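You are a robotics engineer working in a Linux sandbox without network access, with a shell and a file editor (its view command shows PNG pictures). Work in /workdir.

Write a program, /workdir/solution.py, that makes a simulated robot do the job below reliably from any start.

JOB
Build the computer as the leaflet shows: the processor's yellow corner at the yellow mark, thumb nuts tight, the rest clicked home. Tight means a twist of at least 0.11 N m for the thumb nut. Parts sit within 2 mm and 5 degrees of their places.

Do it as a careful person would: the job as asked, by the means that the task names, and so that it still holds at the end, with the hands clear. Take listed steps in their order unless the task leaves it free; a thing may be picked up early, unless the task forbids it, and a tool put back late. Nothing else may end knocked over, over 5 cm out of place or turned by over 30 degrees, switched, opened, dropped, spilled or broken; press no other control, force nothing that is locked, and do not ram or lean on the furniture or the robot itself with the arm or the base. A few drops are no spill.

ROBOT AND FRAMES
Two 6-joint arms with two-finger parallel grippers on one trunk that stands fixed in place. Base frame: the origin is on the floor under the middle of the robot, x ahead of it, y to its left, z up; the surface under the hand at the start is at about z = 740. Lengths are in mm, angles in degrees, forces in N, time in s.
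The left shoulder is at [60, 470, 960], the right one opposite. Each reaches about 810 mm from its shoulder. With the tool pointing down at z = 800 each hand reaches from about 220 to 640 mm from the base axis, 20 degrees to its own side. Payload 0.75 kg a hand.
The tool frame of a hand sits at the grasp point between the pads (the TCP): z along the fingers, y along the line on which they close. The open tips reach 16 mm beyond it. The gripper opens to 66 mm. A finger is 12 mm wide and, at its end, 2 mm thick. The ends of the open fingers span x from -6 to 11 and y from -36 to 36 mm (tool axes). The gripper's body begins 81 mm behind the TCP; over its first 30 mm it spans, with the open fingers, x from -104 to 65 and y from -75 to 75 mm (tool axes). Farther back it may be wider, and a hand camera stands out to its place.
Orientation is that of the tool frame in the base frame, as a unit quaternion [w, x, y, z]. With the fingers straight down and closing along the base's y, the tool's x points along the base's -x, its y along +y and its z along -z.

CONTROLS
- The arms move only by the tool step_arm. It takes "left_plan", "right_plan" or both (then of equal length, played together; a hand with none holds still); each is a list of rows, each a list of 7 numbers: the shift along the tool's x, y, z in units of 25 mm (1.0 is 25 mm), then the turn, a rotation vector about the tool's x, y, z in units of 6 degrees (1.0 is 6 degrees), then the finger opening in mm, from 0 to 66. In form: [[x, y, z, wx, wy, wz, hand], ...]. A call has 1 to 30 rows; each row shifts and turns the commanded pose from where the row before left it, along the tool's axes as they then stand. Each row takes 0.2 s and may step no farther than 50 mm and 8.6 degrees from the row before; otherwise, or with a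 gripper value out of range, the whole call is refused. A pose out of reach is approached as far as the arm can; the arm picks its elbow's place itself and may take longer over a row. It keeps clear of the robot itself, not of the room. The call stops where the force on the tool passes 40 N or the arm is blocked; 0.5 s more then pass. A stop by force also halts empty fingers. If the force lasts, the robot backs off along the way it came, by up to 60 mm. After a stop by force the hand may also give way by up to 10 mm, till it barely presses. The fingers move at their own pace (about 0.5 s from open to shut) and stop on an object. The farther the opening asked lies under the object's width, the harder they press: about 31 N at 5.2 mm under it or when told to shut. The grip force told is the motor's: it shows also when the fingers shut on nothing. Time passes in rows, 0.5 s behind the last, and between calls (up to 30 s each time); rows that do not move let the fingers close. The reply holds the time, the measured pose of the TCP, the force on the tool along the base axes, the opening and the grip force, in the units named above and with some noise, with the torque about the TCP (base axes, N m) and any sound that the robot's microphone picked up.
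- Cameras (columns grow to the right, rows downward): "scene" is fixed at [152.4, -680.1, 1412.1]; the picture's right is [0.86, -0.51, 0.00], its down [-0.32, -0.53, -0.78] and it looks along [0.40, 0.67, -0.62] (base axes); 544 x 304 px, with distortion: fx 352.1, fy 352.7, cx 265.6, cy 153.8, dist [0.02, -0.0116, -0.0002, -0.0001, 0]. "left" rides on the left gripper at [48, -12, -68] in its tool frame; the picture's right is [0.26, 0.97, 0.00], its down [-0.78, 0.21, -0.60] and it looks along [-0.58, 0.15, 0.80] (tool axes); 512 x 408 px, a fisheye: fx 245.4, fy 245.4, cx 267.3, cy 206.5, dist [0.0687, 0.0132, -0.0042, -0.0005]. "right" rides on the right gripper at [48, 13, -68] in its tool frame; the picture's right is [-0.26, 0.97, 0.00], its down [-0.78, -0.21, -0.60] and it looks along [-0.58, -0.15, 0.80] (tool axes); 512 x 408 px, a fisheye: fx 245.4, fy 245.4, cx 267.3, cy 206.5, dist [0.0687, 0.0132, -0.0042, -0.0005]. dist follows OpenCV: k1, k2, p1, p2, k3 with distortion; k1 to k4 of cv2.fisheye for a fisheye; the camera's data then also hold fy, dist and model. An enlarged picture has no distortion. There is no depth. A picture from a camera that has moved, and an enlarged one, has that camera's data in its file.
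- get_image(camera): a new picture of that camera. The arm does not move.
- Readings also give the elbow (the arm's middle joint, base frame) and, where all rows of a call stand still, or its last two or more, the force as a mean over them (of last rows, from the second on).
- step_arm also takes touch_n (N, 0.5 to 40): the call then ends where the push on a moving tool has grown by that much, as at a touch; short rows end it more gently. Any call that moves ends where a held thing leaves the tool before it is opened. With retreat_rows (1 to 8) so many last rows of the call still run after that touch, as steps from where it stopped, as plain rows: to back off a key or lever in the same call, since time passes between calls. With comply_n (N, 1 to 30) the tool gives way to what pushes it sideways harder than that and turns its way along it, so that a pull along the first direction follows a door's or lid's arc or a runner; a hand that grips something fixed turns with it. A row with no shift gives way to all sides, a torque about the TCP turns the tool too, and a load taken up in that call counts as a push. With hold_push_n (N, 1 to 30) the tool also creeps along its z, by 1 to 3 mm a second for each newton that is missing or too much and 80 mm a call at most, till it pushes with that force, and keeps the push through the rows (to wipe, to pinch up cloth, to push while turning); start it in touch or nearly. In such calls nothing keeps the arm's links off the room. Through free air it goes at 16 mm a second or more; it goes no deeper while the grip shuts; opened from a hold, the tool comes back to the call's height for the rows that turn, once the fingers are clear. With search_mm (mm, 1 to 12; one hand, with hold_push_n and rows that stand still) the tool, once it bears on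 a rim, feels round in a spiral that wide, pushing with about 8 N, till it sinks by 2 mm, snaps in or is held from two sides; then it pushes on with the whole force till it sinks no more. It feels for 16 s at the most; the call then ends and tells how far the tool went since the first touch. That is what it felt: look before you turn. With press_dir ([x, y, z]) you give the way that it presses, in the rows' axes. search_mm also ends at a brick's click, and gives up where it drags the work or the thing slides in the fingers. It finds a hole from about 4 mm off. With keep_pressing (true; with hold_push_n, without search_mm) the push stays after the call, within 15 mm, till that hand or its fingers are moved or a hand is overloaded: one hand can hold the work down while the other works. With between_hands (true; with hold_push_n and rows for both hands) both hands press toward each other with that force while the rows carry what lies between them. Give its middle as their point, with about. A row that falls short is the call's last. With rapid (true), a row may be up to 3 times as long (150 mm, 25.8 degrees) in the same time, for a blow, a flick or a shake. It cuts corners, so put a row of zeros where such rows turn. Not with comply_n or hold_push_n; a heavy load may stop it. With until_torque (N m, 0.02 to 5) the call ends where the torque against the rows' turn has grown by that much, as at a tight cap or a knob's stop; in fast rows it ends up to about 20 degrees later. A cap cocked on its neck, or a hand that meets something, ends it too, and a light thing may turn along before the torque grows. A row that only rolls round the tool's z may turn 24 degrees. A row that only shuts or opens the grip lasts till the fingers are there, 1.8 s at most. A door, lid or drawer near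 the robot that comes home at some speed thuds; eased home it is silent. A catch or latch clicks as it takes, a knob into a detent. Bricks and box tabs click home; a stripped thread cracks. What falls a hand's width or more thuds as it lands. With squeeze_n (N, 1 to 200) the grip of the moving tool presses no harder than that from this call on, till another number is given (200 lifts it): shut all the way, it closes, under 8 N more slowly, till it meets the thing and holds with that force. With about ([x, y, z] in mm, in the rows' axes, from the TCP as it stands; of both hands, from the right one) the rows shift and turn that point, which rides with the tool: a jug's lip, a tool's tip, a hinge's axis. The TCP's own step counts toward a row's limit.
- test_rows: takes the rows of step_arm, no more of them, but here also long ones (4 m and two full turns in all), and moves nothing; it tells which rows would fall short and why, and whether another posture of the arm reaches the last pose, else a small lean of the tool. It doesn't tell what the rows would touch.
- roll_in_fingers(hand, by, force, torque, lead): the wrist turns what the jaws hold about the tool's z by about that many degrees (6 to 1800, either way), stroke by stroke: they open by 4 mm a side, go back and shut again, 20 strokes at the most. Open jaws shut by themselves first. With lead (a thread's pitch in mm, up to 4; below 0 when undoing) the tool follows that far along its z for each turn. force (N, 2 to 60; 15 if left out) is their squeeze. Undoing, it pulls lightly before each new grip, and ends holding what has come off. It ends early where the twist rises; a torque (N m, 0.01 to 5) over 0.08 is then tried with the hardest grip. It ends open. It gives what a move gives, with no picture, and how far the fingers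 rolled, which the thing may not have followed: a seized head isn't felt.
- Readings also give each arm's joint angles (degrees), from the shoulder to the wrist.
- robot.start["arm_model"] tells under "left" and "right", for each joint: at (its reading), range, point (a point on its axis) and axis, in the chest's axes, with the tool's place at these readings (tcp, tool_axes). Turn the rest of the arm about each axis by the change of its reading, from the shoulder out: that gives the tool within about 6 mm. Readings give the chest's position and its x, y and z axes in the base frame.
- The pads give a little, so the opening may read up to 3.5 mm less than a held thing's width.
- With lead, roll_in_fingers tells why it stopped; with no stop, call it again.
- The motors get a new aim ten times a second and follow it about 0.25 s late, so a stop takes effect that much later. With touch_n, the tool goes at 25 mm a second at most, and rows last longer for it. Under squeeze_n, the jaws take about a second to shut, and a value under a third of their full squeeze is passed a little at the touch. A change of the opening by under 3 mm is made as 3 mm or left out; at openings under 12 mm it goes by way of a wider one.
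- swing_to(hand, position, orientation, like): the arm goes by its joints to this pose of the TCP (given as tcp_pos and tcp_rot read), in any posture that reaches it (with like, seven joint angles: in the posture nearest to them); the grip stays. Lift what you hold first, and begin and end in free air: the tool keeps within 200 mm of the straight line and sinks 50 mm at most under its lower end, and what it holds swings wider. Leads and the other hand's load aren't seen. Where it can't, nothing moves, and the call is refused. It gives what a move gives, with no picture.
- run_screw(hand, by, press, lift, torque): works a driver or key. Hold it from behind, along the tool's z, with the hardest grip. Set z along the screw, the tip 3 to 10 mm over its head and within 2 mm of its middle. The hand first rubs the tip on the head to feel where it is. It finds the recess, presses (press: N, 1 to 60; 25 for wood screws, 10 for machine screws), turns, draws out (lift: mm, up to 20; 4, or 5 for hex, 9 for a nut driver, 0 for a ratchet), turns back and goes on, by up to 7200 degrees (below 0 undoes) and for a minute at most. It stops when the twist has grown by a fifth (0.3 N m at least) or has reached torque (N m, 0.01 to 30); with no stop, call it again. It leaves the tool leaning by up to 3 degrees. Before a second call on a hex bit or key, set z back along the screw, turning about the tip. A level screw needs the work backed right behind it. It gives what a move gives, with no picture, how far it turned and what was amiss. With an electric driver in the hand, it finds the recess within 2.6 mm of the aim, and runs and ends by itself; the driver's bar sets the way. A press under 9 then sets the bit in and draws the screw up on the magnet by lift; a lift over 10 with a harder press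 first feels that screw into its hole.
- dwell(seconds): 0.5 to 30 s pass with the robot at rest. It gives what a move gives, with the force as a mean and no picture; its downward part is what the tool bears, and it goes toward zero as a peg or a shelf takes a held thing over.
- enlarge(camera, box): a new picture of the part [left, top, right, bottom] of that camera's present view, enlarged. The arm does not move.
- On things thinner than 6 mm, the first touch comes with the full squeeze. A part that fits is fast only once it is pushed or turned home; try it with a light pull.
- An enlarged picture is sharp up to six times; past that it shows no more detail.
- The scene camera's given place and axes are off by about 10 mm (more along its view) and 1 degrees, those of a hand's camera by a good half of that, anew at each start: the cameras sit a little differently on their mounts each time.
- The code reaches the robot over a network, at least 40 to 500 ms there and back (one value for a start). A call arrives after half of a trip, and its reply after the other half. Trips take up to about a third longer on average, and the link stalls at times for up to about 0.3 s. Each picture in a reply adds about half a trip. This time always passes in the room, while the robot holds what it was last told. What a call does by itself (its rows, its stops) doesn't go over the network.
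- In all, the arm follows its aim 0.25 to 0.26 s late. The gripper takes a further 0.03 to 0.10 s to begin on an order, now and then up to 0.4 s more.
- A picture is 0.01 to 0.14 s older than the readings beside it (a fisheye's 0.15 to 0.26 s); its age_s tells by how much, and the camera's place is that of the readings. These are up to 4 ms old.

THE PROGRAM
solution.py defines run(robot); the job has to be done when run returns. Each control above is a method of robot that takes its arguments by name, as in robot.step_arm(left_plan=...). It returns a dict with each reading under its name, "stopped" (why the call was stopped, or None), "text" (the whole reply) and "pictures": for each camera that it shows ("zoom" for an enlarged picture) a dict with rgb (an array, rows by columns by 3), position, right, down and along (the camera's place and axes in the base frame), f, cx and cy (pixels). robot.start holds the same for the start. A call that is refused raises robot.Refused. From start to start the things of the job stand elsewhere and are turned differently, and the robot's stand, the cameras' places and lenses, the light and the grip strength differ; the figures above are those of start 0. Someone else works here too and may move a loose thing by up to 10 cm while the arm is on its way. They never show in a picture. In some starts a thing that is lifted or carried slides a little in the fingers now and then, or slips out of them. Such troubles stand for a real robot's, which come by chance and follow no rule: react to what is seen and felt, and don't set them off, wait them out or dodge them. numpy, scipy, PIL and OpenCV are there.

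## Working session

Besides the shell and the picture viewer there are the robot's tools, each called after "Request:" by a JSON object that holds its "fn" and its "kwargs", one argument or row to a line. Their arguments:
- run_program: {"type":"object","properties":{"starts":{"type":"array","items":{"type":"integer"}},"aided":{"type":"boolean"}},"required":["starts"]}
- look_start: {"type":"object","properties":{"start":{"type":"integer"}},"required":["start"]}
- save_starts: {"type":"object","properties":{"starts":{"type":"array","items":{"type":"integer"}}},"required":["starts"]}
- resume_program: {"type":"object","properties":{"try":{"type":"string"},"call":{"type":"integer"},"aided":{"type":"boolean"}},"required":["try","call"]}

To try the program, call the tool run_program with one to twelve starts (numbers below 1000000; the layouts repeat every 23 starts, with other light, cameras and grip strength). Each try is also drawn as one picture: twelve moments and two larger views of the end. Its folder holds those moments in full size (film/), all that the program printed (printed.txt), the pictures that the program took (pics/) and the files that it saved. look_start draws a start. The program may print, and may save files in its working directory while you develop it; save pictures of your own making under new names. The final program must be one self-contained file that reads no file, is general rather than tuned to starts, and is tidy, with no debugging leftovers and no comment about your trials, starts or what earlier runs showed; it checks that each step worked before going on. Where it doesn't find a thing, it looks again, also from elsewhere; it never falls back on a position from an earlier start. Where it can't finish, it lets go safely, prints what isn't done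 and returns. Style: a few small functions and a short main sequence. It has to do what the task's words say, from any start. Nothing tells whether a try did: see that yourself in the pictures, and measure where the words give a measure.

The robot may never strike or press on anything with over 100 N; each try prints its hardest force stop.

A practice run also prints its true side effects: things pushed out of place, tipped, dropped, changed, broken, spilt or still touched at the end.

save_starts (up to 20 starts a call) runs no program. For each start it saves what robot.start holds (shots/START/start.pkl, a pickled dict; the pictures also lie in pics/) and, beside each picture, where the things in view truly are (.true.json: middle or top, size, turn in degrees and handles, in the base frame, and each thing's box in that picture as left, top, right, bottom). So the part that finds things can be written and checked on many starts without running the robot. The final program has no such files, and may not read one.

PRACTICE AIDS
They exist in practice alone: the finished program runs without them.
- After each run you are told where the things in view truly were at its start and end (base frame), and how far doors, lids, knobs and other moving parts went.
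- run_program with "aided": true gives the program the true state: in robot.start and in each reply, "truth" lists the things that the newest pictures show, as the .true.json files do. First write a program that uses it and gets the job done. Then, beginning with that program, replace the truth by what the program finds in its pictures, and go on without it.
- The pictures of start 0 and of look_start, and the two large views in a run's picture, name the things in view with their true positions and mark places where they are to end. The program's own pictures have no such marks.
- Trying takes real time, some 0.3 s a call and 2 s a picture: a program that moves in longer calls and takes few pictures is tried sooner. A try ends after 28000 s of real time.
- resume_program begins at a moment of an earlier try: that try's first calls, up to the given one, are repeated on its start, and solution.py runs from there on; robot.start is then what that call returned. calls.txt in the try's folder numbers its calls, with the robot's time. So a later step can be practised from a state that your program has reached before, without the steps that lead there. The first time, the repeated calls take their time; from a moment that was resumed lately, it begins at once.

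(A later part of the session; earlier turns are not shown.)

View /workdir/v/a.png

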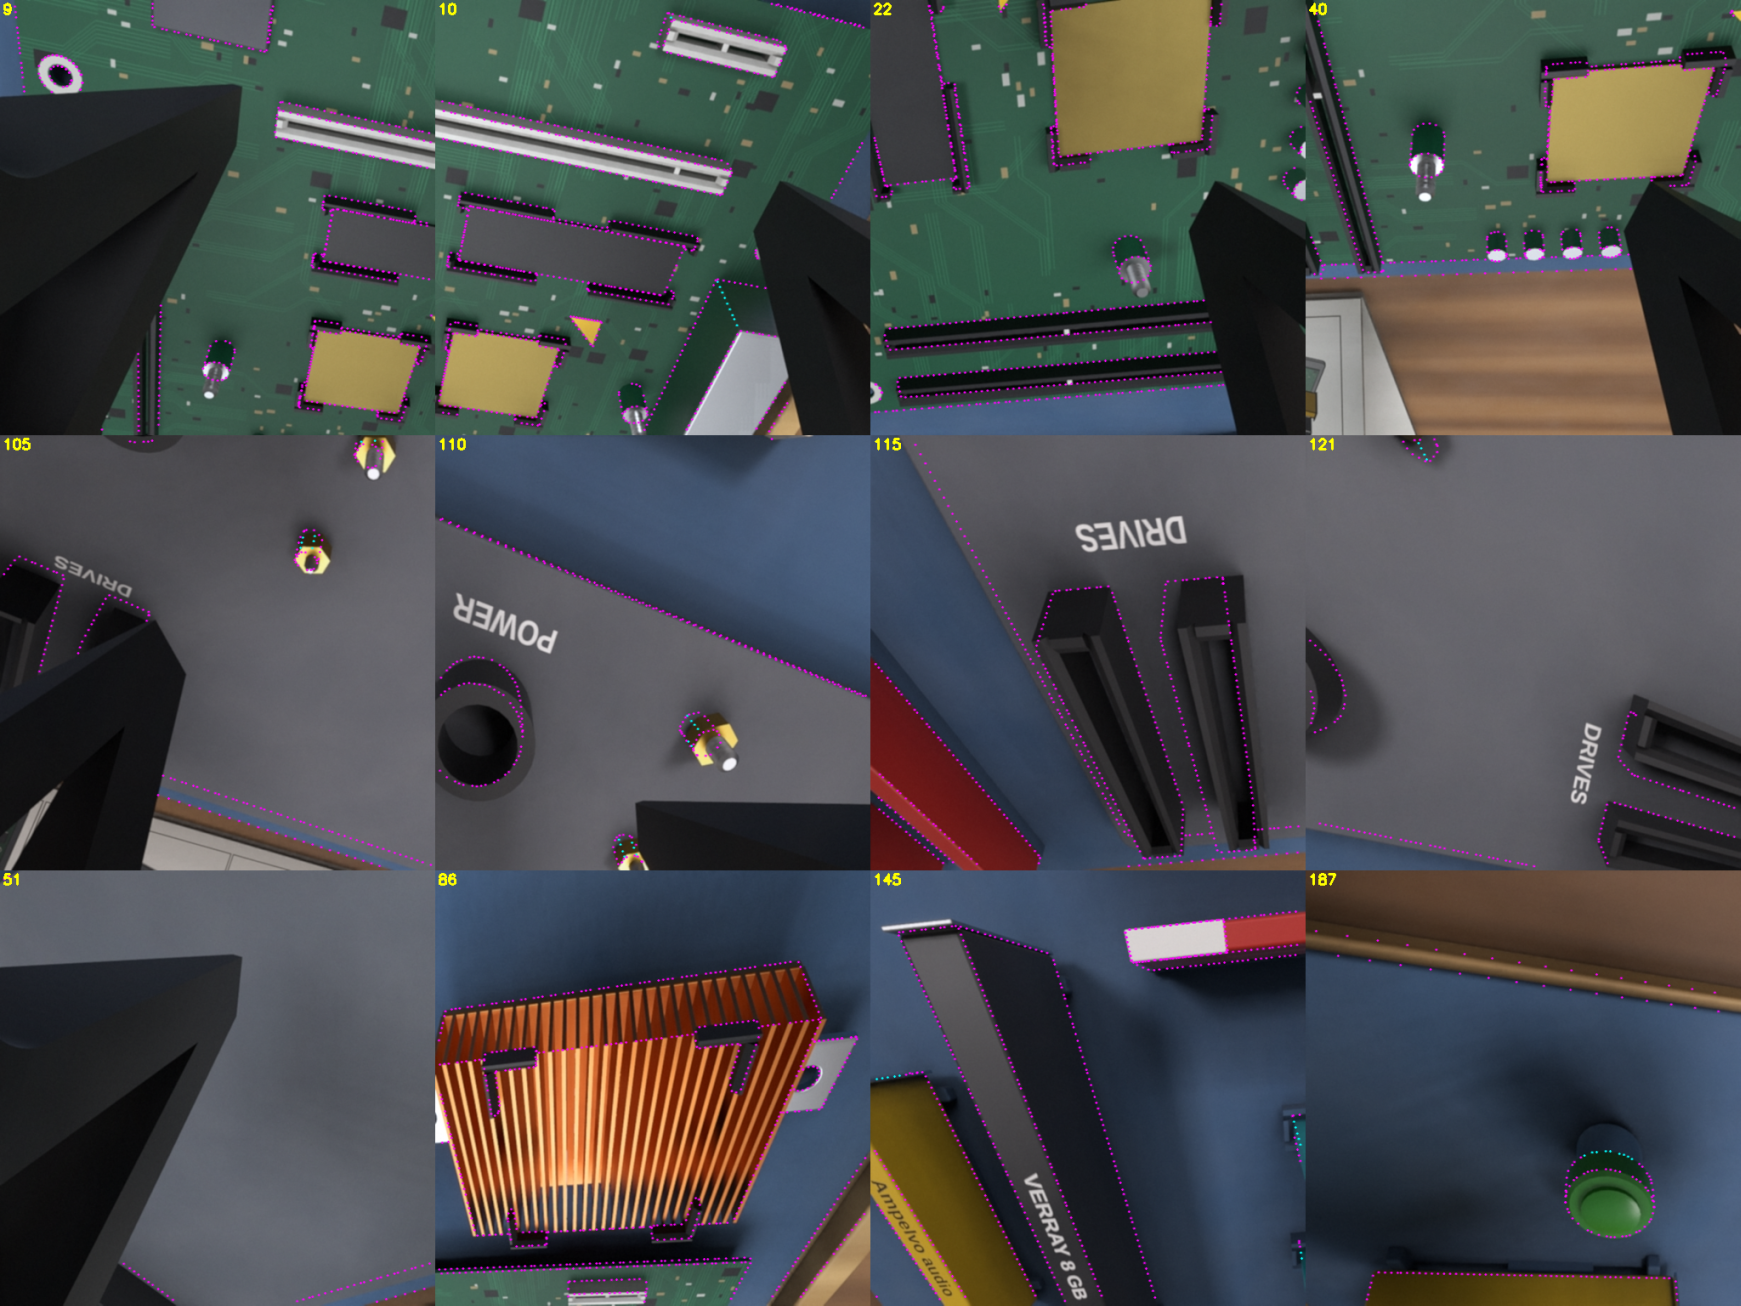

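```bash
cd /workdir; ls; ls dev runs; cat dev/geom.py; cat dev/vision.py
```

```text
dev
pics
runs
shots
solution.py
start0
tab.py
v
dev:
ba.py
base0.py
dv.py
e1.py
e2.py
e3.py
geom.py
he29.pkl
kit.py
kit_p.py
kit_p2.py
mont.py
poses29.pkl
t1.py
t2.py
t3.py
t4.py
t5.py
t6.py
t7.py
t8.py
t9.py
vision.py

runs:
002_start1
004_start4
005_start6
006_start6
007_start29
008_start4
import numpy as np
import cv2
from scipy.spatial import ConvexHull
from scipy.spatial.transform import Rotation


# ---------------------------------------------------------------- geometry

X, Y, Z = np.eye(3)


def unit(v):
    v = np.asarray(v, float)
    return v / np.maximum(np.linalg.norm(v, axis=-1, keepdims=True), 1e-9)


def rot(v):
    """Rotation matrix of a rotation vector in degrees."""
    return Rotation.from_rotvec(np.radians(v)).as_matrix()


def rotvec(R):
    return np.degrees(Rotation.from_matrix(R[:3, :3]).as_rotvec())


def frame(p=(0, 0, 0), R=None):
    T = np.eye(4)
    T[:3, 3] = p
    if R is not None:
        T[:3, :3] = R
    return T


def inv(T):
    return frame(-T[:3, :3].T @ T[:3, 3], T[:3, :3].T)


def apply(T, points):
    return np.asarray(points, float) @ T[:3, :3].T + T[:3, 3]


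def twist(d):
    """Pose from a shift (mm) and a rotation vector (degrees)."""
    return frame(d[:3], rot(d[3:]))


def untwist(T):
    return np.r_[T[:3, 3], rotvec(T)]


def turned(T, v, about):
    """T turned by the rotation vector v (world axes) about a world point."""
    return frame(about, rot(v)) @ frame(-np.asarray(about, float)) @ T


def shifted(T, v):
    return frame(v) @ T


def angle(a, b):
    return np.degrees(np.arccos(np.clip(unit(a) @ unit(b), -1, 1)))


def heading(v):
    return np.degrees(np.arctan2(v[1], v[0]))


def wrap(a):
    return (a + 180) % 360 - 180


# ---------------------------------------------------------------- solid models

class Solid:
    """A convex solid with a colour; `side` is the colour of its upright faces."""

    def __init__(self, points, colour, side=None, weight=1.0):
        self.points = np.asarray(points, float)
        self.colour, self.weight = colour, weight
        self.side = colour if side is None else side
        hull = ConvexHull(self.points)
        self.planes, face = np.unique(hull.equations.round(4) + 0.0, axis=0, return_inverse=True)
        face = face.ravel()
        self.edges = [(*np.delete(tri, k), face[i], face[j])
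                      for i, tri in enumerate(hull.simplices)
                      for k, j in enumerate(hull.neighbors[i]) if j > i and face[i] != face[j]]


def prism(outline, z0, z1, colour, **more):
    return Solid([(x, y, z) for x, y in outline for z in (z0, z1)], colour, **more)


def box(x0, x1, y0, y1, z0, z1, colour, **more):
    return prism([(x0, y0), (x1, y0), (x1, y1), (x0, y1)], z0, z1, colour, **more)


def block(x, y, dx, dy, z0, z1, colour, **more):
    return box(x - dx / 2, x + dx / 2, y - dy / 2, y + dy / 2, z0, z1, colour, **more)


def disc(x, y, r, z0, z1, colour, sides=16, turn=0, **more):
    a = np.radians(turn + np.arange(sides) * 360 / sides)
    r = r * (1.012 if sides == 16 else 1)
    return prism(np.c_[x + r * np.cos(a), y + r * np.sin(a)], z0, z1, colour, **more)


class Shape:
    """Solids joined to one rigid model, with sample points along their edges."""

    def __init__(self, solids, spacing=1.0):
        self.solids = solids
        count = max(len(s.planes) for s in solids)
        self.planes = np.array([s.planes[np.arange(count) % len(s.planes)] for s in solids], np.float32)
        self.low = np.array([s.points.min(0) for s in solids])
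        self.high = np.array([s.points.max(0) for s in solids])
        self.centres = (self.low + self.high) / 2
        self.radii = np.linalg.norm(self.high - self.low, axis=1) / 2
        self.colours = np.array([[s.side, s.colour] for s in solids], float)
        rows = []
        for k, s in enumerate(solids):
            for a, b, f, g in s.edges if s.weight else ():
                a, b = s.points[a], s.points[b]
                length = np.linalg.norm(b - a)
                if length > 0.4:
                    n = max(1, int(length / max(spacing, length / 150)))
                    rest = np.r_[(b - a) / length, s.planes[f, :3], s.planes[g, :3], length / n, s.weight, k]
                    rows.append(np.c_[a + np.outer((np.arange(n) + 0.5) / n, b - a), np.tile(rest, (n, 1))])
        self.samples = np.vstack(rows) if rows else np.zeros((0, 15))
        self.middle = (self.low.min(0) + self.high.max(0)) / 2
        self.radius = np.linalg.norm(self.high.max(0) - self.middle)

    def cast(self, origin, rays):
        """Depth, solid and face normal of the first hit of each ray that hits."""
        to = self.centres - origin
        ray, solid = np.nonzero((rays @ to.T) > np.sqrt(np.maximum((to ** 2).sum(1) - self.radii ** 2, 0))
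                                - 1e9 * ((to ** 2).sum(1) < self.radii ** 2))
        step = 1 / np.where(np.abs(rays) < 1e-9, 1e-9, rays)[ray]
        t0, t1 = (self.low[solid] - origin) * step, (self.high[solid] - origin) * step
        near = np.minimum(t0, t1).max(1) <= np.maximum(t0, t1).min(1)
        ray, solid = ray[near], solid[near]
        height = (self.planes[..., :3] @ origin + self.planes[..., 3])[solid]
        slope = np.einsum('nfk,nk->nf', self.planes[solid, :, :3], rays[ray].astype(np.float32))
        t = -height / np.where(np.abs(slope) < 1e-9, 1e-9, slope)
        entry = np.where(slope <= -1e-9, t, -np.inf)
        depth, face = entry.max(1, initial=-np.inf), entry.argmax(1) if len(ray) else ray
        hit = (depth <= np.where(slope > -1e-9, t, np.inf).min(1, initial=np.inf)) & (depth > 0)
        order = np.flatnonzero(hit)[np.argsort(-depth[hit])]
        return ray[order], depth[order], solid[order], self.planes[solid[order], face[order], :3]


class Body:
    """A shape at a pose in the world."""

    def __init__(self, shape, pose):
        self.shape, self.pose = shape, pose


def cast(bodies, origin, rays):
    """Depth, body index, normal and shaded colour of what each ray meets first."""
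    n = len(rays)
    depth, index, normal, colour = np.full(n, np.inf), np.full(n, -1), np.zeros((n, 3)), np.full((n, 3), np.nan)
    for k, body in enumerate(bodies):
        back = inv(body.pose)
        ray, t, solid, face = body.shape.cast(apply(back, origin), rays @ back[:3, :3].T)
        first = t < depth[ray]
        ray, solid, face = ray[first], solid[first], face[first]
        depth[ray], index[ray], normal[ray] = t[first], k, face @ body.pose[:3, :3].T
        colour[ray] = body.shape.colours[solid, (face[:, 2] > 0.7).astype(int)]
    return depth, index, normal, colour * (0.65 + 0.35 * np.clip(normal[:, 2:], -0.5, 1))


# ---------------------------------------------------------------- pictures and model fitting

def tone(rgb):
    """Colours on a scale on which shade and colour cast are mere offsets."""
    return np.log(np.asarray(rgb, np.float32) + 18)


class Shot:
    """A picture and the pose of the camera that took it."""

    def __init__(self, picture, pose):
        self.rgb, self.pose = picture['rgb'], pose
        self.size = np.array(self.rgb.shape[1::-1])
        self.f = np.array([picture['f'], picture.get('fy', picture['f'])])
        self.c = np.array([picture['cx'], picture['cy']]) - 0.5
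        self.model = picture.get('model')
        self.k = picture.get('dist')
        self.slopes = {}

    def bend(self, a):
        """Distorted radius in focal lengths at an angle from the axis."""
        if self.model == 'fisheye':
            return a * (1 + sum(k * a ** (2 * i + 2) for i, k in enumerate(self.k)))
        r = np.tan(np.minimum(a, 1.4))
        return r * (1 + self.k[0] * r ** 2 + self.k[1] * np.minimum(r, 1.2) ** 4) if self.model else r

    def project(self, points):
        q = apply(inv(self.pose), points)
        r = np.maximum(np.hypot(q[..., 0], q[..., 1]), 1e-9)
        a = np.minimum(np.arctan2(r, q[..., 2]), 1.6)
        return q[..., :2] * (self.bend(a) / r)[..., None] * self.f + self.c

    def rays(self, pixels):
        q = (pixels - self.c) / self.f
        r = np.maximum(np.linalg.norm(q, axis=-1), 1e-9)
        table = np.linspace(0, 1.4, 1500)
        a = np.interp(r, self.bend(table), table)
        return np.concatenate([q * (np.sin(a) / r)[..., None], np.cos(a)[..., None]], -1) @ self.pose[:3, :3].T

    def inside(self, pixels, margin=4):
        ok = ((pixels > margin) & (pixels < self.size - 1 - margin)).all(-1)
        if self.model == 'fisheye':
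            ok &= np.linalg.norm(pixels - self.c, axis=-1) < 1.1 * self.f[0] - margin
        return ok

    def slope(self, blur):
        """Colour gradients along x and y, scaled to the height of a step."""
        if blur not in self.slopes:
            smooth = cv2.GaussianBlur(tone(self.rgb), (0, 0), blur)
            gain = 2.5 * np.hypot(blur, 1) / 8
            self.slopes[blur] = np.dstack([cv2.Sobel(smooth, -1, 1, 0, scale=gain),
                                           cv2.Sobel(smooth, -1, 0, 1, scale=gain)])
        return self.slopes[blur]


def lookup(image, pixels):
    flat = pixels.reshape(len(pixels), -1, 2).astype(np.float32)
    parts = [cv2.remap(image[..., i:i + 3], flat, None, cv2.INTER_LINEAR) for i in range(0, image.shape[2], 3)]
    return np.concatenate(parts, -1).reshape(*pixels.shape[:-1], -1)


class Edges:
    """The edges of some bodies that a shot should show, with the colour step across each."""

    def __init__(self, shot, bodies, others, gap=5.0):
        self.shot = shot
        eye = shot.pose[:3, 3]
        found = [self.facing(body, gap) for body in bodies]
        points, tangents, weight = (np.concatenate(part) for part in zip(*found))
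        pixels = shot.project(points)
        along = unit(shot.project(points + 0.1 * tangents) - pixels)
        across = along[:, ::-1] * [-1, 1]
        n, distance = len(points), np.linalg.norm(points - eye, axis=1)
        sides = [shot.rays(pixels + side * across) for side in (1.2, -1.2)]
        depth, index, normal, colour = cast(bodies + others, eye, np.vstack([unit(points - eye), *sides]))
        ok = (depth[:n] > distance - 0.4) & (np.minimum(depth[n:2 * n], depth[2 * n:]) > distance * 0.96 - 2)
        tones = tone(np.nan_to_num(colour[n:], nan=120))
        step = tones[:n] - tones[n:]
        size = np.linalg.norm(step, axis=1)
        known = (index[n:2 * n] >= 0) & (index[2 * n:] >= 0)
        crease = (normal[n:2 * n] * normal[2 * n:]).sum(1) < 0.8
        signed = size > np.where(known, 0.4, 1.2)
        ok &= signed | ((crease | (size > 0.15)) & (np.maximum(tones[:n], tones[n:]).max(1) > 4.0))
        self.points, self.pixels, self.across = points[ok], pixels[ok], across[ok]
        self.step, self.signed = unit(step)[ok].astype(np.float32), signed[ok]
        self.weight = (weight * np.where(signed, np.minimum(size, 1), 0.3))[ok]

    def facing(self, body, gap):
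        """Samples of one body that face the camera, thinned to a gap in pixels."""
        shot, rows = self.shot, body.shape.samples
        view = apply(inv(body.pose), shot.pose[:3, 3]) - rows[:, :3]
        front = [(view * rows[:, k:k + 3]).sum(1) > 0 for k in (6, 9)]
        sharp = (rows[:, 6:9] * rows[:, 9:12]).sum(1) < 0.8
        rows = rows[(front[0] != front[1]) | (front[0] & sharp)]
        points, tangents = apply(body.pose, rows[:, :3]), rows[:, 3:6] @ body.pose[:3, :3].T
        pixels = shot.project(points)
        length = np.linalg.norm(shot.project(points + tangents * rows[:, 12:13]) - pixels, axis=1)
        total = np.cumsum(np.minimum(length, gap) * shot.inside(pixels)) // gap
        keep = np.diff(total, prepend=0) > 0
        return points[keep], tangents[keep], rows[keep, 13]

    def motion(self, base):
        """Pixel motion of the samples per unit of each of the six pose changes in the base frame."""
        local = apply(inv(base), self.points)
        moves = [self.shot.project(apply(base @ twist(0.05 * d), local)) for d in np.eye(6)]
        return (np.stack(moves, -1) - self.pixels[..., None]) / 0.05

    def response(self, pixels, blur, some=slice(None)):
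        """How well the picture at these pixels (samples by trials) looks like each edge, from 0 to 1."""
        g = lookup(self.shot.slope(blur), pixels)
        across, step = self.across[some, None].astype(np.float32), self.step[some, None]
        normal = g[..., :3] * across[..., :1] + g[..., 3:] * across[..., 1:]
        skew = np.linalg.norm(g[..., :3] * across[..., 1:] - g[..., 3:] * across[..., :1], axis=-1)
        size = np.linalg.norm(normal, axis=-1)
        match = (normal * step).sum(-1)
        match = np.where(self.signed[some, None], match - 0.4 * np.sqrt(np.maximum(size ** 2 - match ** 2, 0)), size)
        match = np.maximum(match - 0.7 * skew, 0)
        return match / (match + 0.25)

    def measure(self, reach, blur):
        """Offset to the best edge nearby along each sample's normal, and its strength."""
        offsets = np.arange(-reach, reach + 0.1, 0.5)
        score = self.response(self.pixels[:, None] + offsets[:, None] * self.across[:, None], blur)
        peak = (score[:, 1:-1] >= score[:, :-2]) & (score[:, 1:-1] > score[:, 2:])
        best = (score[:, 1:-1] * peak * np.exp(-0.7 * (offsets[1:-1] / reach) ** 2)).argmax(1)
        rows = np.arange(len(best))
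        a, b, c = (score[rows, best + k] for k in range(3))
        exact = offsets[best + 1] + 0.25 * np.clip((c - a) / np.maximum(2 * b - a - c, 1e-6), -1, 1)
        return exact, b * peak[rows, best] * (b > 0.15)


class Fit:
    """The rigid move that lays some bodies onto their edges in the shots.

    `spread` gives the expected error (mm and degrees) along and about the axes of `base`.
    """

    def __init__(self, shots, bodies, others, base, spread, search=True):
        self.shots, self.bodies, self.others = shots, bodies, others
        self.base, self.spread = base, np.asarray(spread, float)
        self.change, self.score, self.count = np.zeros(6), 0.0, 0
        self.error = self.spread.copy()
        if search:
            self.search()
        for reach, blur in ((5, 1.3), (3, 0.9)):
            self.refine(reach, blur)

    @property
    def move(self):
        return self.base @ twist(self.change) @ inv(self.base)

    def edges(self, gap):
        bodies = [Body(b.shape, self.move @ b.pose) for b in self.bodies]
        found = [Edges(shot, bodies, self.others, gap) for shot in self.shots]
        return [e for e in found if len(e.points) > 3]

    def search(self, trials=500):
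        """Annealed random search through the expected error, from blurred to sharp."""
        rng = np.random.default_rng(0)
        sets = []
        for e in self.edges(5):
            some = rng.permutation(len(e.points))[:400 // len(self.shots)]
            sets.append((e, some, e.motion(self.base)[some] * self.spread))
        if not sets:
            return
        motion = np.concatenate([m for _, _, m in sets])
        metric = np.einsum('nij,nik->jk', motion, motion) / len(motion)
        wide = np.sqrt(np.trace(metric))
        pool, blurs = np.zeros((1, 6)), [b for b in (9, 6, 6, 4, 4, 2.5, 2.5, 1.3) if b < max(0.5 * wide, 3)]
        for k, blur in enumerate(blurs):
            scatter = np.linalg.cholesky(np.linalg.inv(np.eye(6) + (k > 0) * metric / blur ** 2))
            count = trials * (1 if k else 4)
            pool = np.vstack([pool, pool[rng.integers(len(pool), size=count)] + rng.normal(size=(count, 6)) @ scatter.T])
            score = sum(e.weight[some] @ e.response(e.pixels[some, None] + np.einsum('nij,tj->nti', m, pool), blur, some)
                        for e, some, m in sets) / sum(e.weight[some].sum() for e, some, _ in sets)
            pool = pool[np.argsort(0.002 * (pool ** 2).sum(1) - score)[:24 if k < 3 else 8]]
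        self.change = pool[0] * self.spread

    def refine(self, reach, blur):
        """Robust least squares on the distances to the nearest matching edges."""
        found = self.edges(4)
        if not found:
            self.score, self.count = 0.0, 0
            return
        base = self.base @ twist(self.change)
        J = np.vstack([np.einsum('ni,nij->nj', e.across, e.motion(base)) for e in found])
        offset, strength = (np.concatenate(part) for part in zip(*(e.measure(reach, blur) for e in found)))
        weight = np.concatenate([e.weight for e in found])
        prior, d = np.diag(self.spread ** -2.0), np.zeros(6)
        for scale in np.geomspace(0.6 * reach, 0.25 * reach, 6):
            w = weight * strength / (1 + ((offset - J @ d) / scale) ** 2) ** 2
            information = J.T @ (J * w[:, None]) + prior
            d = np.linalg.solve(information, J.T @ (w * offset) - prior @ self.change)
        self.change = untwist(twist(self.change) @ twist(d))
        good = (np.abs(offset - J @ d) < 1.3) & (strength > 0)
        self.score, self.count = (weight * good).sum() / weight.sum(), int(good.sum())
        self.information = information
        self.error = np.sqrt(np.diag(np.linalg.inv(information)))


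def camera_pose(picture):
    """The pose that the robot reports for a picture's camera."""
    u, _, v = np.linalg.svd(np.array([picture['right'], picture['down'], picture['along']]).T)
    return frame(picture['position'], u @ v)
```

```bash
cd /workdir; cat dev/base0.py; cat dev/ba.py; cat dev/kit_p2.py; cat dev/t8.py; cat dev/t9.py; cat dev/dv.py
```

```text
import numpy as np, cv2, time, pickle
from scipy.spatial.transform import Rotation as Rot
np.set_printoptions(precision=2,suppress=True,linewidth=200)
SH={'left':np.array([60,470,960.]),'right':np.array([60,-470,960.])}
def rv(v): return Rot.from_rotvec(np.radians(v)).as_matrix()
def logr(R): return np.degrees(Rot.from_matrix(R).as_rotvec())
DOWN=np.diag([-1.,1,-1])
def tool(az,tilt,roll=0):
    return rv([0,0,az])@rv([0,-tilt,0])@DOWN@rv([0,0,roll])
def azim(h,p): d=np.array(p)-SH[h]; return np.degrees(np.arctan2(d[1],d[0]))
class B:
    def __init__(s,robot):
        s.robot=robot; s.r=dict(robot.start); s.g={h:66 for h in SH}; s.shots=[]
    def call(s,name,**k):
        r=getattr(s.robot,name)(**k); s.r.update({a:b for a,b in r.items() if a!='pictures'}); return r
    def pose(s,h):
        q=s.r[h+'_tcp_rot']; return np.array(s.r[h+'_tcp_pos']),Rot.from_quat([q[1],q[2],q[3],q[0]]).as_matrix()
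    def go(s,h,p,R,step=30,**k):
        p0,R0=s.pose(h); p=np.array(p,float); w=logr(R0.T@R)
        n=int(max(1,np.ceil(np.linalg.norm(p-p0)/step),np.ceil(np.linalg.norm(w)/7)))
        rows=[[*((R0@rv(w*i/n)).T@(p-p0)/n/25),*(w/n/6),s.g[h]] for i in range(n)]
        for i in range(0,n,30):
            r=s.call('step_arm',**{h+'_plan':[[float(x) for x in row] for row in rows[i:i+30]]},**k)
            if r['stopped']: print('STOP',r['stopped']); break
        return r
    def grip(s,h,w,**k):
        s.g[h]=w; return s.call('step_arm',**{h+'_plan':[[0,0,0,0,0,0,w]]},**k)
    def shot(s,cam,box=None,tag=''):
        r=s.robot.get_image(camera=cam) if box is None else s.robot.enlarge(camera=cam,box=box)
        p=list(r['pictures'].values())[0]
        s.shots.append(dict(p,cam=cam,box=box,tag=tag,state={k:v for k,v in s.r.items() if k not in('pictures','text','arm_model')}))
        return p
    def save(s,name='shots.pkl'): pickle.dump(s.shots,open(name,'wb'))
exec(open('/workdir/dev/dv.py').read())
import re
from scipy.spatial import cKDTree
class Model:
        s.path=path; s.text=open(path).read(); s.vals=[]; s.where=[]
        def sub(m):
            s.vals.append(float(m.group(1))); pre=s.text[:m.start()]
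            s.where.append(re.findall(r'def (\w+)',pre)[-1]); return f'VAL[{len(s.vals)-1}]'
        s.code=compile(re.sub(r'\b_\((-?[\d.]+)\)',sub,s.text),path,'exec'); s.v=np.array(s.vals); s.v0=s.v.copy(); s.sig=np.zeros(len(s.v))
    def env(s,v):
        g=dict(globals()); g['VAL']=v; exec(s.code,g); return g
    def build(s,names):
        global Solid
        s.shape={n:Shape(s.env(s.v)[n]()) for n in names}; s.d={}; s.idx={}; s.tree={}
        real=Solid
        class Solid:
            def __init__(q,points,*a,**k): q.points=np.asarray(points,float)
        for n in names:
            sh=s.shape[n]; base=np.vstack([x.points for x in sh.solids]); off=np.cumsum([0]+[len(x.points) for x in sh.solids])
            D=np.zeros((len(base),3,len(s.v)))
            for k in range(len(s.v)):
                if s.where[k]==n or s.where[k]+'_' in n:
                    v=s.v.copy(); v[k]+=.01; D[:,:,k]=(np.vstack([x.points for x in s.env(v)[n]()])-base)/.01
            rows=[]
            for k,so in enumerate(sh.solids):
                for a,b,f,g in so.edges if so.weight else ():
                    L=np.linalg.norm(so.points[b]-so.points[a])
                    if L>.4:
                        m=max(1,int(L/max(1.,L/150))); rows+=[(off[k]+a,off[k]+b,(i+.5)/m) for i in range(m)]
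            s.d[n]=D; s.idx[n]=np.array(rows); s.tree[n]=cKDTree(sh.samples[:,:3])
        Solid=real
    def write(s,path=None):
        it=iter(s.v); t=re.sub(r'\b_\((-?[\d.]+)\)',lambda m:'_(%.2f)'%next(it),s.text); open(path or s.path,'w').write(t)
    def report(s,names):
        it=iter(zip(s.v,s.sig)); t=re.sub(r'\b_\((-?[\d.]+)\)',lambda m:(lambda v,e:'%.2f%s'%(v,'?' if e>.25 else ''))(*next(it)),s.text)
        for n in names: print(re.search(r'def %s\(.*?(?=\ndef |\Z)'%n,t,re.S).group(0).rstrip())
def ba_step(M,groups,reach,blur,psig=3.,free=None):
    # group: dict(shots, pose, prior, sig, bodies=[(name,pose)], others=[(name,pose)])
    n=len(M.v); H=np.eye(n)/psig**2; g=-(M.v-M.v0)/psig**2; keep=[]
    if free is not None:
        for k in range(n):
            if M.where[k] not in free: H[k,k]=1e8; g[k]=0
    for G in groups:
        Js=[];off=[];W=[]
        for sh in G['shots']:
            sh.pose=G['pose']; allb=[Body(M.shape[a],p) for a,p in G['bodies']]; oth=[Body(M.shape[a],p) for a,p in G.get('others',[])]
            e=Edges(sh,allb,oth,5)
            if len(e.points)<3: continue
            o,st=e.measure(reach,blur); Jc=-np.einsum('ni,nij->nj',e.across,e.motion(G['pose']))
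            Jx=np.einsum('ni,nij->nj',e.across,e.motion(frame())[:,:,:3]); Jp=np.zeros((len(o),n))
            for a,p in G['bodies']:
                dist,i=M.tree[a].query(apply(inv(p),e.points)); m=dist<1e-4
                if m.any():
                    ix=M.idx[a][i[m]]; t=ix[:,2,None,None]; D=M.d[a][ix[:,0].astype(int)]*(1-t)+M.d[a][ix[:,1].astype(int)]*t
                    Jp[m]=np.einsum('nk,nkp->np',Jx[m]@p[:3,:3],D)
            Js.append(np.hstack([Jc,Jp])); off.append(o); W.append(e.weight*st); sh.slopes={}
        if not Js: continue
        keep.append((G,np.vstack(Js).astype(np.float32),np.concatenate(off),np.concatenate(W)))
    dp=np.zeros(n); dc=[np.zeros(6) for _ in keep]
    for scale in np.geomspace(reach*.7,reach*.25,4):
        Ht,gt=H.copy(),g.copy(); back=[]
        for (G,J,o,W),c in zip(keep,dc):
            w=W/(1+((o-J@np.r_[c,dp])/scale)**2)**2; A=(J.T@(J*w[:,None].astype(np.float32))).astype(float); b=J.T@(w*o)
            P=np.diag(np.array(G['sig'],float)**-2); A[:6,:6]+=P; b[:6]-=P@untwist(inv(G['prior'])@G['pose'])
            Ai=np.linalg.inv(A[:6,:6]); Ht+=A[6:,6:]-A[6:,:6]@Ai@A[:6,6:]; gt+=b[6:]-A[6:,:6]@Ai@b[:6]; back.append((Ai,A[:6,6:],b[:6]))
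        dp=np.linalg.solve(Ht,gt); dc=[Ai@(b-B_@dp) for Ai,B_,b in back]
    M.v+=dp; M.sig=np.sqrt(np.abs(np.diag(np.linalg.inv(Ht))))
    for (G,J,o,W),c in zip(keep,dc):
        G['pose']=G['pose']@twist(c); r=o-J@np.r_[c,dp]; G['score']=float((W*(abs(r)<1.3)).sum()/W.sum())
        for sh in G['shots']: sh.pose=G['pose']
    return np.abs(dp).max(),np.mean([G['score'] for G,*_ in keep])
def tcp(state,h):
    q=state[h+'_tcp_rot']; return frame(state[h+'_tcp_pos'],Rotation.from_quat([*q[1:],q[0]]).as_matrix())
NOM={'left':twist([47.7,-12.2,-68.2,-31.1,-24.05,72.35]),'right':twist([47.7,12.7,-68.3,-25.72,-33.42,100.78])}
MIR=np.diag([1.,-1,1,1])
def fingers(w,T=np.eye(4)): return [('finger',T@frame((0,w/2,0))),('finger_m',T@frame((0,-w/2,0)))]
KIT=frame((500,-20,748))
HOME=[('mat',(0,0,0)),('board',(50,290,12)),('cpu',(-115,210,10)),('cooler',(-115,330,0)),('nut',(-120,135,0)),('nut',(-120,83,0)),('nut',(-120,31,0)),('fan',(-120,-90,0)),('sink',(-135,-185,0)),
 ('memory',(90,-195,2)),('memory',(90,-240,2)),('graphics',(-20,-317.5,2)),('sound',(-85,-321,2)),('drive',(110,-300,0)),('drive',(110,-360,0)),('button',(-140,-290,0))]
NAMES=sorted({n for n,_ in HOME})+['finger','finger_m']
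BLUE, WOOD, GREY, BLACK, GREEN = (70, 105, 155), (165, 120, 80), (115, 115, 125), (24, 24, 26), (50, 115, 78)
WHITE, GOLD, DARK, RED, TEAL = (225, 225, 225), (215, 180, 80), (72, 70, 76), (175, 30, 30), (25, 135, 140)
YELLOW, COPPER, PURPLE, CREAM = (220, 175, 45), (150, 75, 35), (80, 40, 140), (215, 195, 160)
SIGNS = ((1, 1), (-1, 1), (-1, -1), (1, -1))

def rounded(x, y, dx, dy, r, z0, z1, colour, **more):
    a = np.radians([0, 30, 60, 90])
    return prism([(x + sx * (dx / 2 - r + r * c), y + sy * (dy / 2 - r + r * s))
                  for sx, sy in SIGNS for c, s in zip(np.cos(a), np.sin(a))], z0, z1, colour, **more)

def corners(x, y, dx, dy, lx, ly, wall, z0, z1):
    walls = []
    for sx, sy in SIGNS:
        px, py = x + sx * dx / 2, y + sy * dy / 2
        walls += [box(px, px + sx * wall, py - sy * ly, py + sy * wall, z0, z1, BLACK, weight=0.5),
                  box(px - sx * lx, px, py, py + sy * wall, z0, z1, BLACK, weight=0.5)]
    return walls

def mat():
    hx, hy = _(177.77), _(415.59)
    ry0, ry1, rz, rx = _(418.24), _(435.00), _(12.90), _(179.17)
    bx, bl, bw, bz = _(96.27), _(79.39), _(15.20), _(30.60)
    pz = _(4.04); sz = _(17.18); sr = _(3.75)
    return [box(_(-215.00), 400, -800, 800, -40, -8, WOOD, weight=0),
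            block(0, 0, 2 * hx, 2 * hy, -8, 0, BLUE, side=WOOD, weight=0.7),
            *[box(-rx, rx, s * ry0, s * ry1, -8, rz, WOOD, weight=0.3) for s in (1, -1)],
            rounded(45, 0, _(217.65), _(298.72), _(7.51), 0, pz, GREY, side=DARK),
            *[disc(x, y, sr, pz, sz, GOLD, sides=6, side=(110, 85, 30)) for x, y in ((_(-43.60), _(-51.51)), (_(-3.40), _(-51.38)), (_(17.24), _(128.33)), (_(136.82), _(127.50)))],
            disc(_(-29.88), _(-111.63), _(12.01), pz, _(27.23), (55, 55, 58), side=BLACK),
            *[block(bx, y, bl, bw, pz, bz, BLACK) for y in (_(-96.23), _(-126.42))]]

def board():
    t = _(2.20); sz = _(8.88); sw = _(8.01); mz = _(4.76); mw = _(6.99); mx0, mx1 = _(-36.99), _(101.83)
    cx, cy = _(42.26), _(12.10); px, py = _(-15.78), _(25.09); rr = _(5.70); hr = _(2.87)
    pr, pz = _(4.51), _(13.86)
    capx, capy, capd, capr, capz = _(88.34), _(-21.94), _(12.02), _(3.09), _(9.69)
    return [block(0, 0, 200, 200, 0, t, GREEN),
            block(cx, cy, _(38.31), _(38.35), t, _(3.84), GOLD),
            *corners(cx, cy, _(38.52), _(38.42), _(8.38), _(8.22), _(1.40), t, _(6.21)),
            block(px, py, _(20.26), _(70.00), t, _(4.14), DARK),
            *corners(px, py, _(20.25), _(70.41), _(1.09), _(26.19), _(3.18), t, _(4.19)),
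            prism([(_(10.92), _(31.43)), (_(10.95), _(43.36)), (_(22.95), _(43.39))], t, t + 0.1, YELLOW),
            block(_(-83.81), _(-49.97), _(27.66), _(29.24), t, _(6.35), (100, 100, 108)),
            block(_(-87.87), _(46.58), sw, _(31.77), t, sz, WHITE), block(_(-51.81), _(16.08), sw, _(92.79), t, sz, WHITE),
            *[box(mx0, mx1, y - mw / 2, y + mw / 2, t, mz, BLACK) for y in (_(-65.69), _(-87.79))],
            box(_(-14.58), _(75.22), _(76.30), _(100.07), t, _(29.28), (200, 200, 210), side=(35, 70, 50)),
            *[disc(cx, y, pr, t, pz, WHITE, side=(20, 60, 35), weight=0.5) for y in (_(-39.95), _(64.15))],
            *[disc(capx, capy + capd * k, capr, t, capz, WHITE, side=(20, 60, 35)) for k in range(7)],
            *[disc(x, y, r, t, t + h, colour) for x, y in ((_(-89.88), _(-90.00)), (_(-49.89), _(-89.96)), (_(-29.84), _(90.09)), (_(90.25), _(90.06)))
              for r, h, colour in ((rr, 0.1, WHITE), (hr, 0.2, BLACK))]]

def cpu():
    w = _(38.35); lid = _(33.78); t = _(3.98)
    return [block(0, 0, w, w, 0, t, GREEN), block(0, 0, lid, lid, t, 4, (165, 165, 160))]

def cooler():
    z0, z1 = _(9.45), _(31.78); s0, s1 = _(8.51), _(8.61); hy = _(52.04)
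    return [block(0, 0, 36, 36, 0, z0, COPPER, weight=0), block(0, 0, _(52.21), _(78.43), z0, z1, COPPER, weight=0.6),
            block(0, 0, _(17.86), _(119.62), s0, s1, (190, 190, 200)),
            *[disc(0, s * hy, _(3.05), s1, s1 + 0.1, BLACK) for s in (1, -1)],
            *corners(0, 0, _(51.44), _(51.17), _(9.66), _(9.48), _(1.58), z1, _(36.03))]

def fan():
    z = _(15.52)
    return [rounded(0, 0, _(50.08), _(50.11), _(3.08), 0, z, CREAM, side=(130, 115, 90)), disc(0, 0, _(22.86), z, z + 0.1, (45, 42, 38))]

def sink():
    return [block(0, 0, _(20.21), _(72.21), 0, _(13.43), PURPLE, side=(40, 20, 90))]

def nut():
    z = _(29.47)
    return [disc(0, 0, _(5.17), 0, z, RED, side=(130, 15, 15)), disc(0, 0, _(8.50), z, _(42.99), RED, side=(130, 15, 15))]

def memory():
    w = _(7.44); x = _(66.10); z = _(35.88)
    return [block(0, 0, 2 * x, w, _(5.99), z, RED), box(-x, _(-34.37), -w / 2, w / 2, z, z + 0.1, WHITE)]

def graphics():
    return [box(_(-7.84), _(8.29), _(-81.06), _(80.95), _(5.19), _(70.43), (65, 65, 70), side=(45, 47, 55))]

def sound():
    return [box(_(-5.73), _(6.07), _(-53.36), _(54.19), _(7.37), _(56.86), YELLOW)]

def drive():
    return [block(0, 0, _(69.29), _(6.73), 0, _(100.14), TEAL)]

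def button():
    z = _(23.63)
    return [disc(0, 0, 7.5, 0, 12, (40, 140, 50), weight=0), disc(0, 0, _(11.95), _(17.01), z, (50, 155, 55))]

def finger():
    x0, x1, t, z = _(-2.22), _(7.80), _(1.37), 15
    a0, a1, s, b = _(-20.40), _(19.31), _(4.80), _(22.87)
    return [Solid([(x0, 0, z), (x1, 0, z), (x0, t, z), (x1, t, z), (a0, s, -39), (a1, s, -39), (a0, b, -39), (a1, b, -39)], BLACK),
            Solid([(x, y, z) for z, xs, ys in ((-39, (a0, a1), (s, b)), (-52, (-25, 29), (6, 28)), (-81, (-22, 22), (8, 28))) for x in xs for y in ys], BLACK, weight=0),
            box(-25, 22, -40, 45, -110, -81, BLACK, weight=0)]

def finger_m():
    return [Solid(s.points * [1, -1, 1], BLACK) for s in finger()]
exec(open('/workdir/dev/ba.py').read())
M=Model('kit_p.py'); M.build(NAMES)
S=pickle.load(open('/workdir/runs/007_start29/shots.pkl','rb')); HE=pickle.load(open('he29.pkl','rb'))
bod=[(n,KIT@frame(p)) for n,p in HOME]; G=[]; last={}
for i in range(0,len(S),6):
    h=S[i]['cam']; T=tcp(S[i]['state'],h); C=T@HE[h]; s=Shot(S[i],C)
    W=[Body(M.shape[a],p) for a,p in bod]
    for spread in ([8,8,8,3,3,3],[4,4,4,1.5,1.5,1.5]):
        oth=[Body(M.shape[a],p) for a,p in fingers(66,s.pose@inv(HE[h]))]
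        t=time.time(); f=Fit([s],W,oth,s.pose@inv(HE[h]),spread); s.pose=inv(f.move)@s.pose
    Tt=s.pose@inv(HE[h])
    print(i,h,T[:3,3],Tt[:3,3]-T[:3,3],rotvec(Tt@inv(T)),round(f.score,2),f.count,round(time.time()-t,2))
    G.append(dict(shots=[Shot(S[j],s.pose) for j in range(i,i+6)],prior=s.pose,pose=s.pose,sig=[5,5,5,2,2,2],bodies=bod,others=fingers(66,Tt),h=h,i=i,state=S[i]['state']))
for it,reach in enumerate((14,12,10,8,6,5,4)):
    print(ba_step(M,G,reach,1.5 if reach>6 else 1.,psig=2)); M.build(NAMES)
M.report(NAMES[:-2]); print(np.array([g['score'] for g in G]))
M.write('kit_p2.py'); pickle.dump({g['i']:g['pose'] for g in G},open('poses29.pkl','wb'))
exec(open('/workdir/dev/ba.py').read())
M=Model(sys.argv[1]); g=M.env(M.v); shape={n:Shape(g[n]()) for n in NAMES}
S=pickle.load(open('/workdir/runs/007_start29/shots.pkl','rb')); HE=pickle.load(open('he29.pkl','rb')); P=pickle.load(open('poses29.pkl','rb'))
W=[Body(shape[n],KIT@frame(p)) for n,p in HOME]; ims=[]; idx=eval(sys.argv[2])
for i in idx:
    s=Shot(S[i],P[i//6*6]); oth=[Body(shape[a],p) for a,p in fingers(66,s.pose@inv(HE[S[i]['cam']]))]
    ims.append(overlay(s,W,oth,scale=1,gap=7))
show(mont(ims,4,.85,idx))
# development helpers
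import pickle,sys,time,os
D='/workdir/dev/'
for f in ('geom.py','vision.py','kit.py'):
    if os.path.exists(D+f): exec(compile(open(D+f).read(),D+f,'exec'),globals())
from mont import mont
np.set_printoptions(precision=2,suppress=True,linewidth=200)
def overlay(shot,bodies,others=[],scale=2,gap=3,crop=None):
    im=cv2.resize(shot.rgb[:,:,::-1],None,fx=scale,fy=scale,interpolation=cv2.INTER_CUBIC)
    e=Edges(shot,bodies,others,gap)
    for p,s in zip(e.pixels,e.signed):
        cv2.circle(im,tuple(np.round(((p+.5)*scale-.5)*16).astype(int)),12,(255,0,255) if s else (255,255,0),-1,cv2.LINE_AA,4)
    return im
def ortho(shots,z,x0,x1,y0,y1,ppm,grid=10,mask_dark=False,plane='z'):
    xs=np.arange(x0,x1,1/ppm); ys=np.arange(y0,y1,1/ppm)
    A,Bb=np.meshgrid(xs,ys,indexing='ij'); C=np.full(A.shape,z,float)
    P=np.stack({'z':(A,Bb,C),'x':(C,Bb,A),'y':(Bb,C,A)}[plane],-1)
    out=np.zeros((*A.shape,3),np.uint8)
    for s in shots:
        uv=s.project(P); ok=s.inside(uv,1)
        im=cv2.remap(s.rgb[:,:,::-1].copy(),uv.astype(np.float32),None,cv2.INTER_CUBIC)
        out[ok]=im[ok]
    if grid:
        for x in np.arange(np.ceil(x0/grid)*grid,x1,grid):
            r=int(round((x-x0)*ppm)); 
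            if r<len(out): out[r,::4]=(0,255,255)
        for y in np.arange(np.ceil(y0/grid)*grid,y1,grid):
            c=int(round((y-y0)*ppm)); 
            if c<out.shape[1]: out[::4,c]=(0,255,255)
        if plane!='z': out=out[::-1].copy()
        for x in np.arange(np.ceil(x0/grid)*grid,x1,grid):
            r=int(round((x-x0)*ppm)); r=r if plane=='z' else len(out)-1-r
            cv2.putText(out,'%g'%x,(0,r+4),0,.42,(255,255,255),1,cv2.LINE_AA)
        for y in np.arange(np.ceil(y0/grid)*grid,y1,grid): cv2.putText(out,'%g'%y,(int(round((y-y0)*ppm))-12,11),0,.42,(255,255,255),1,cv2.LINE_AA)
    return out
def show(im,name='a'): cv2.imwrite(f'/workdir/v/{name}.png',im)
```

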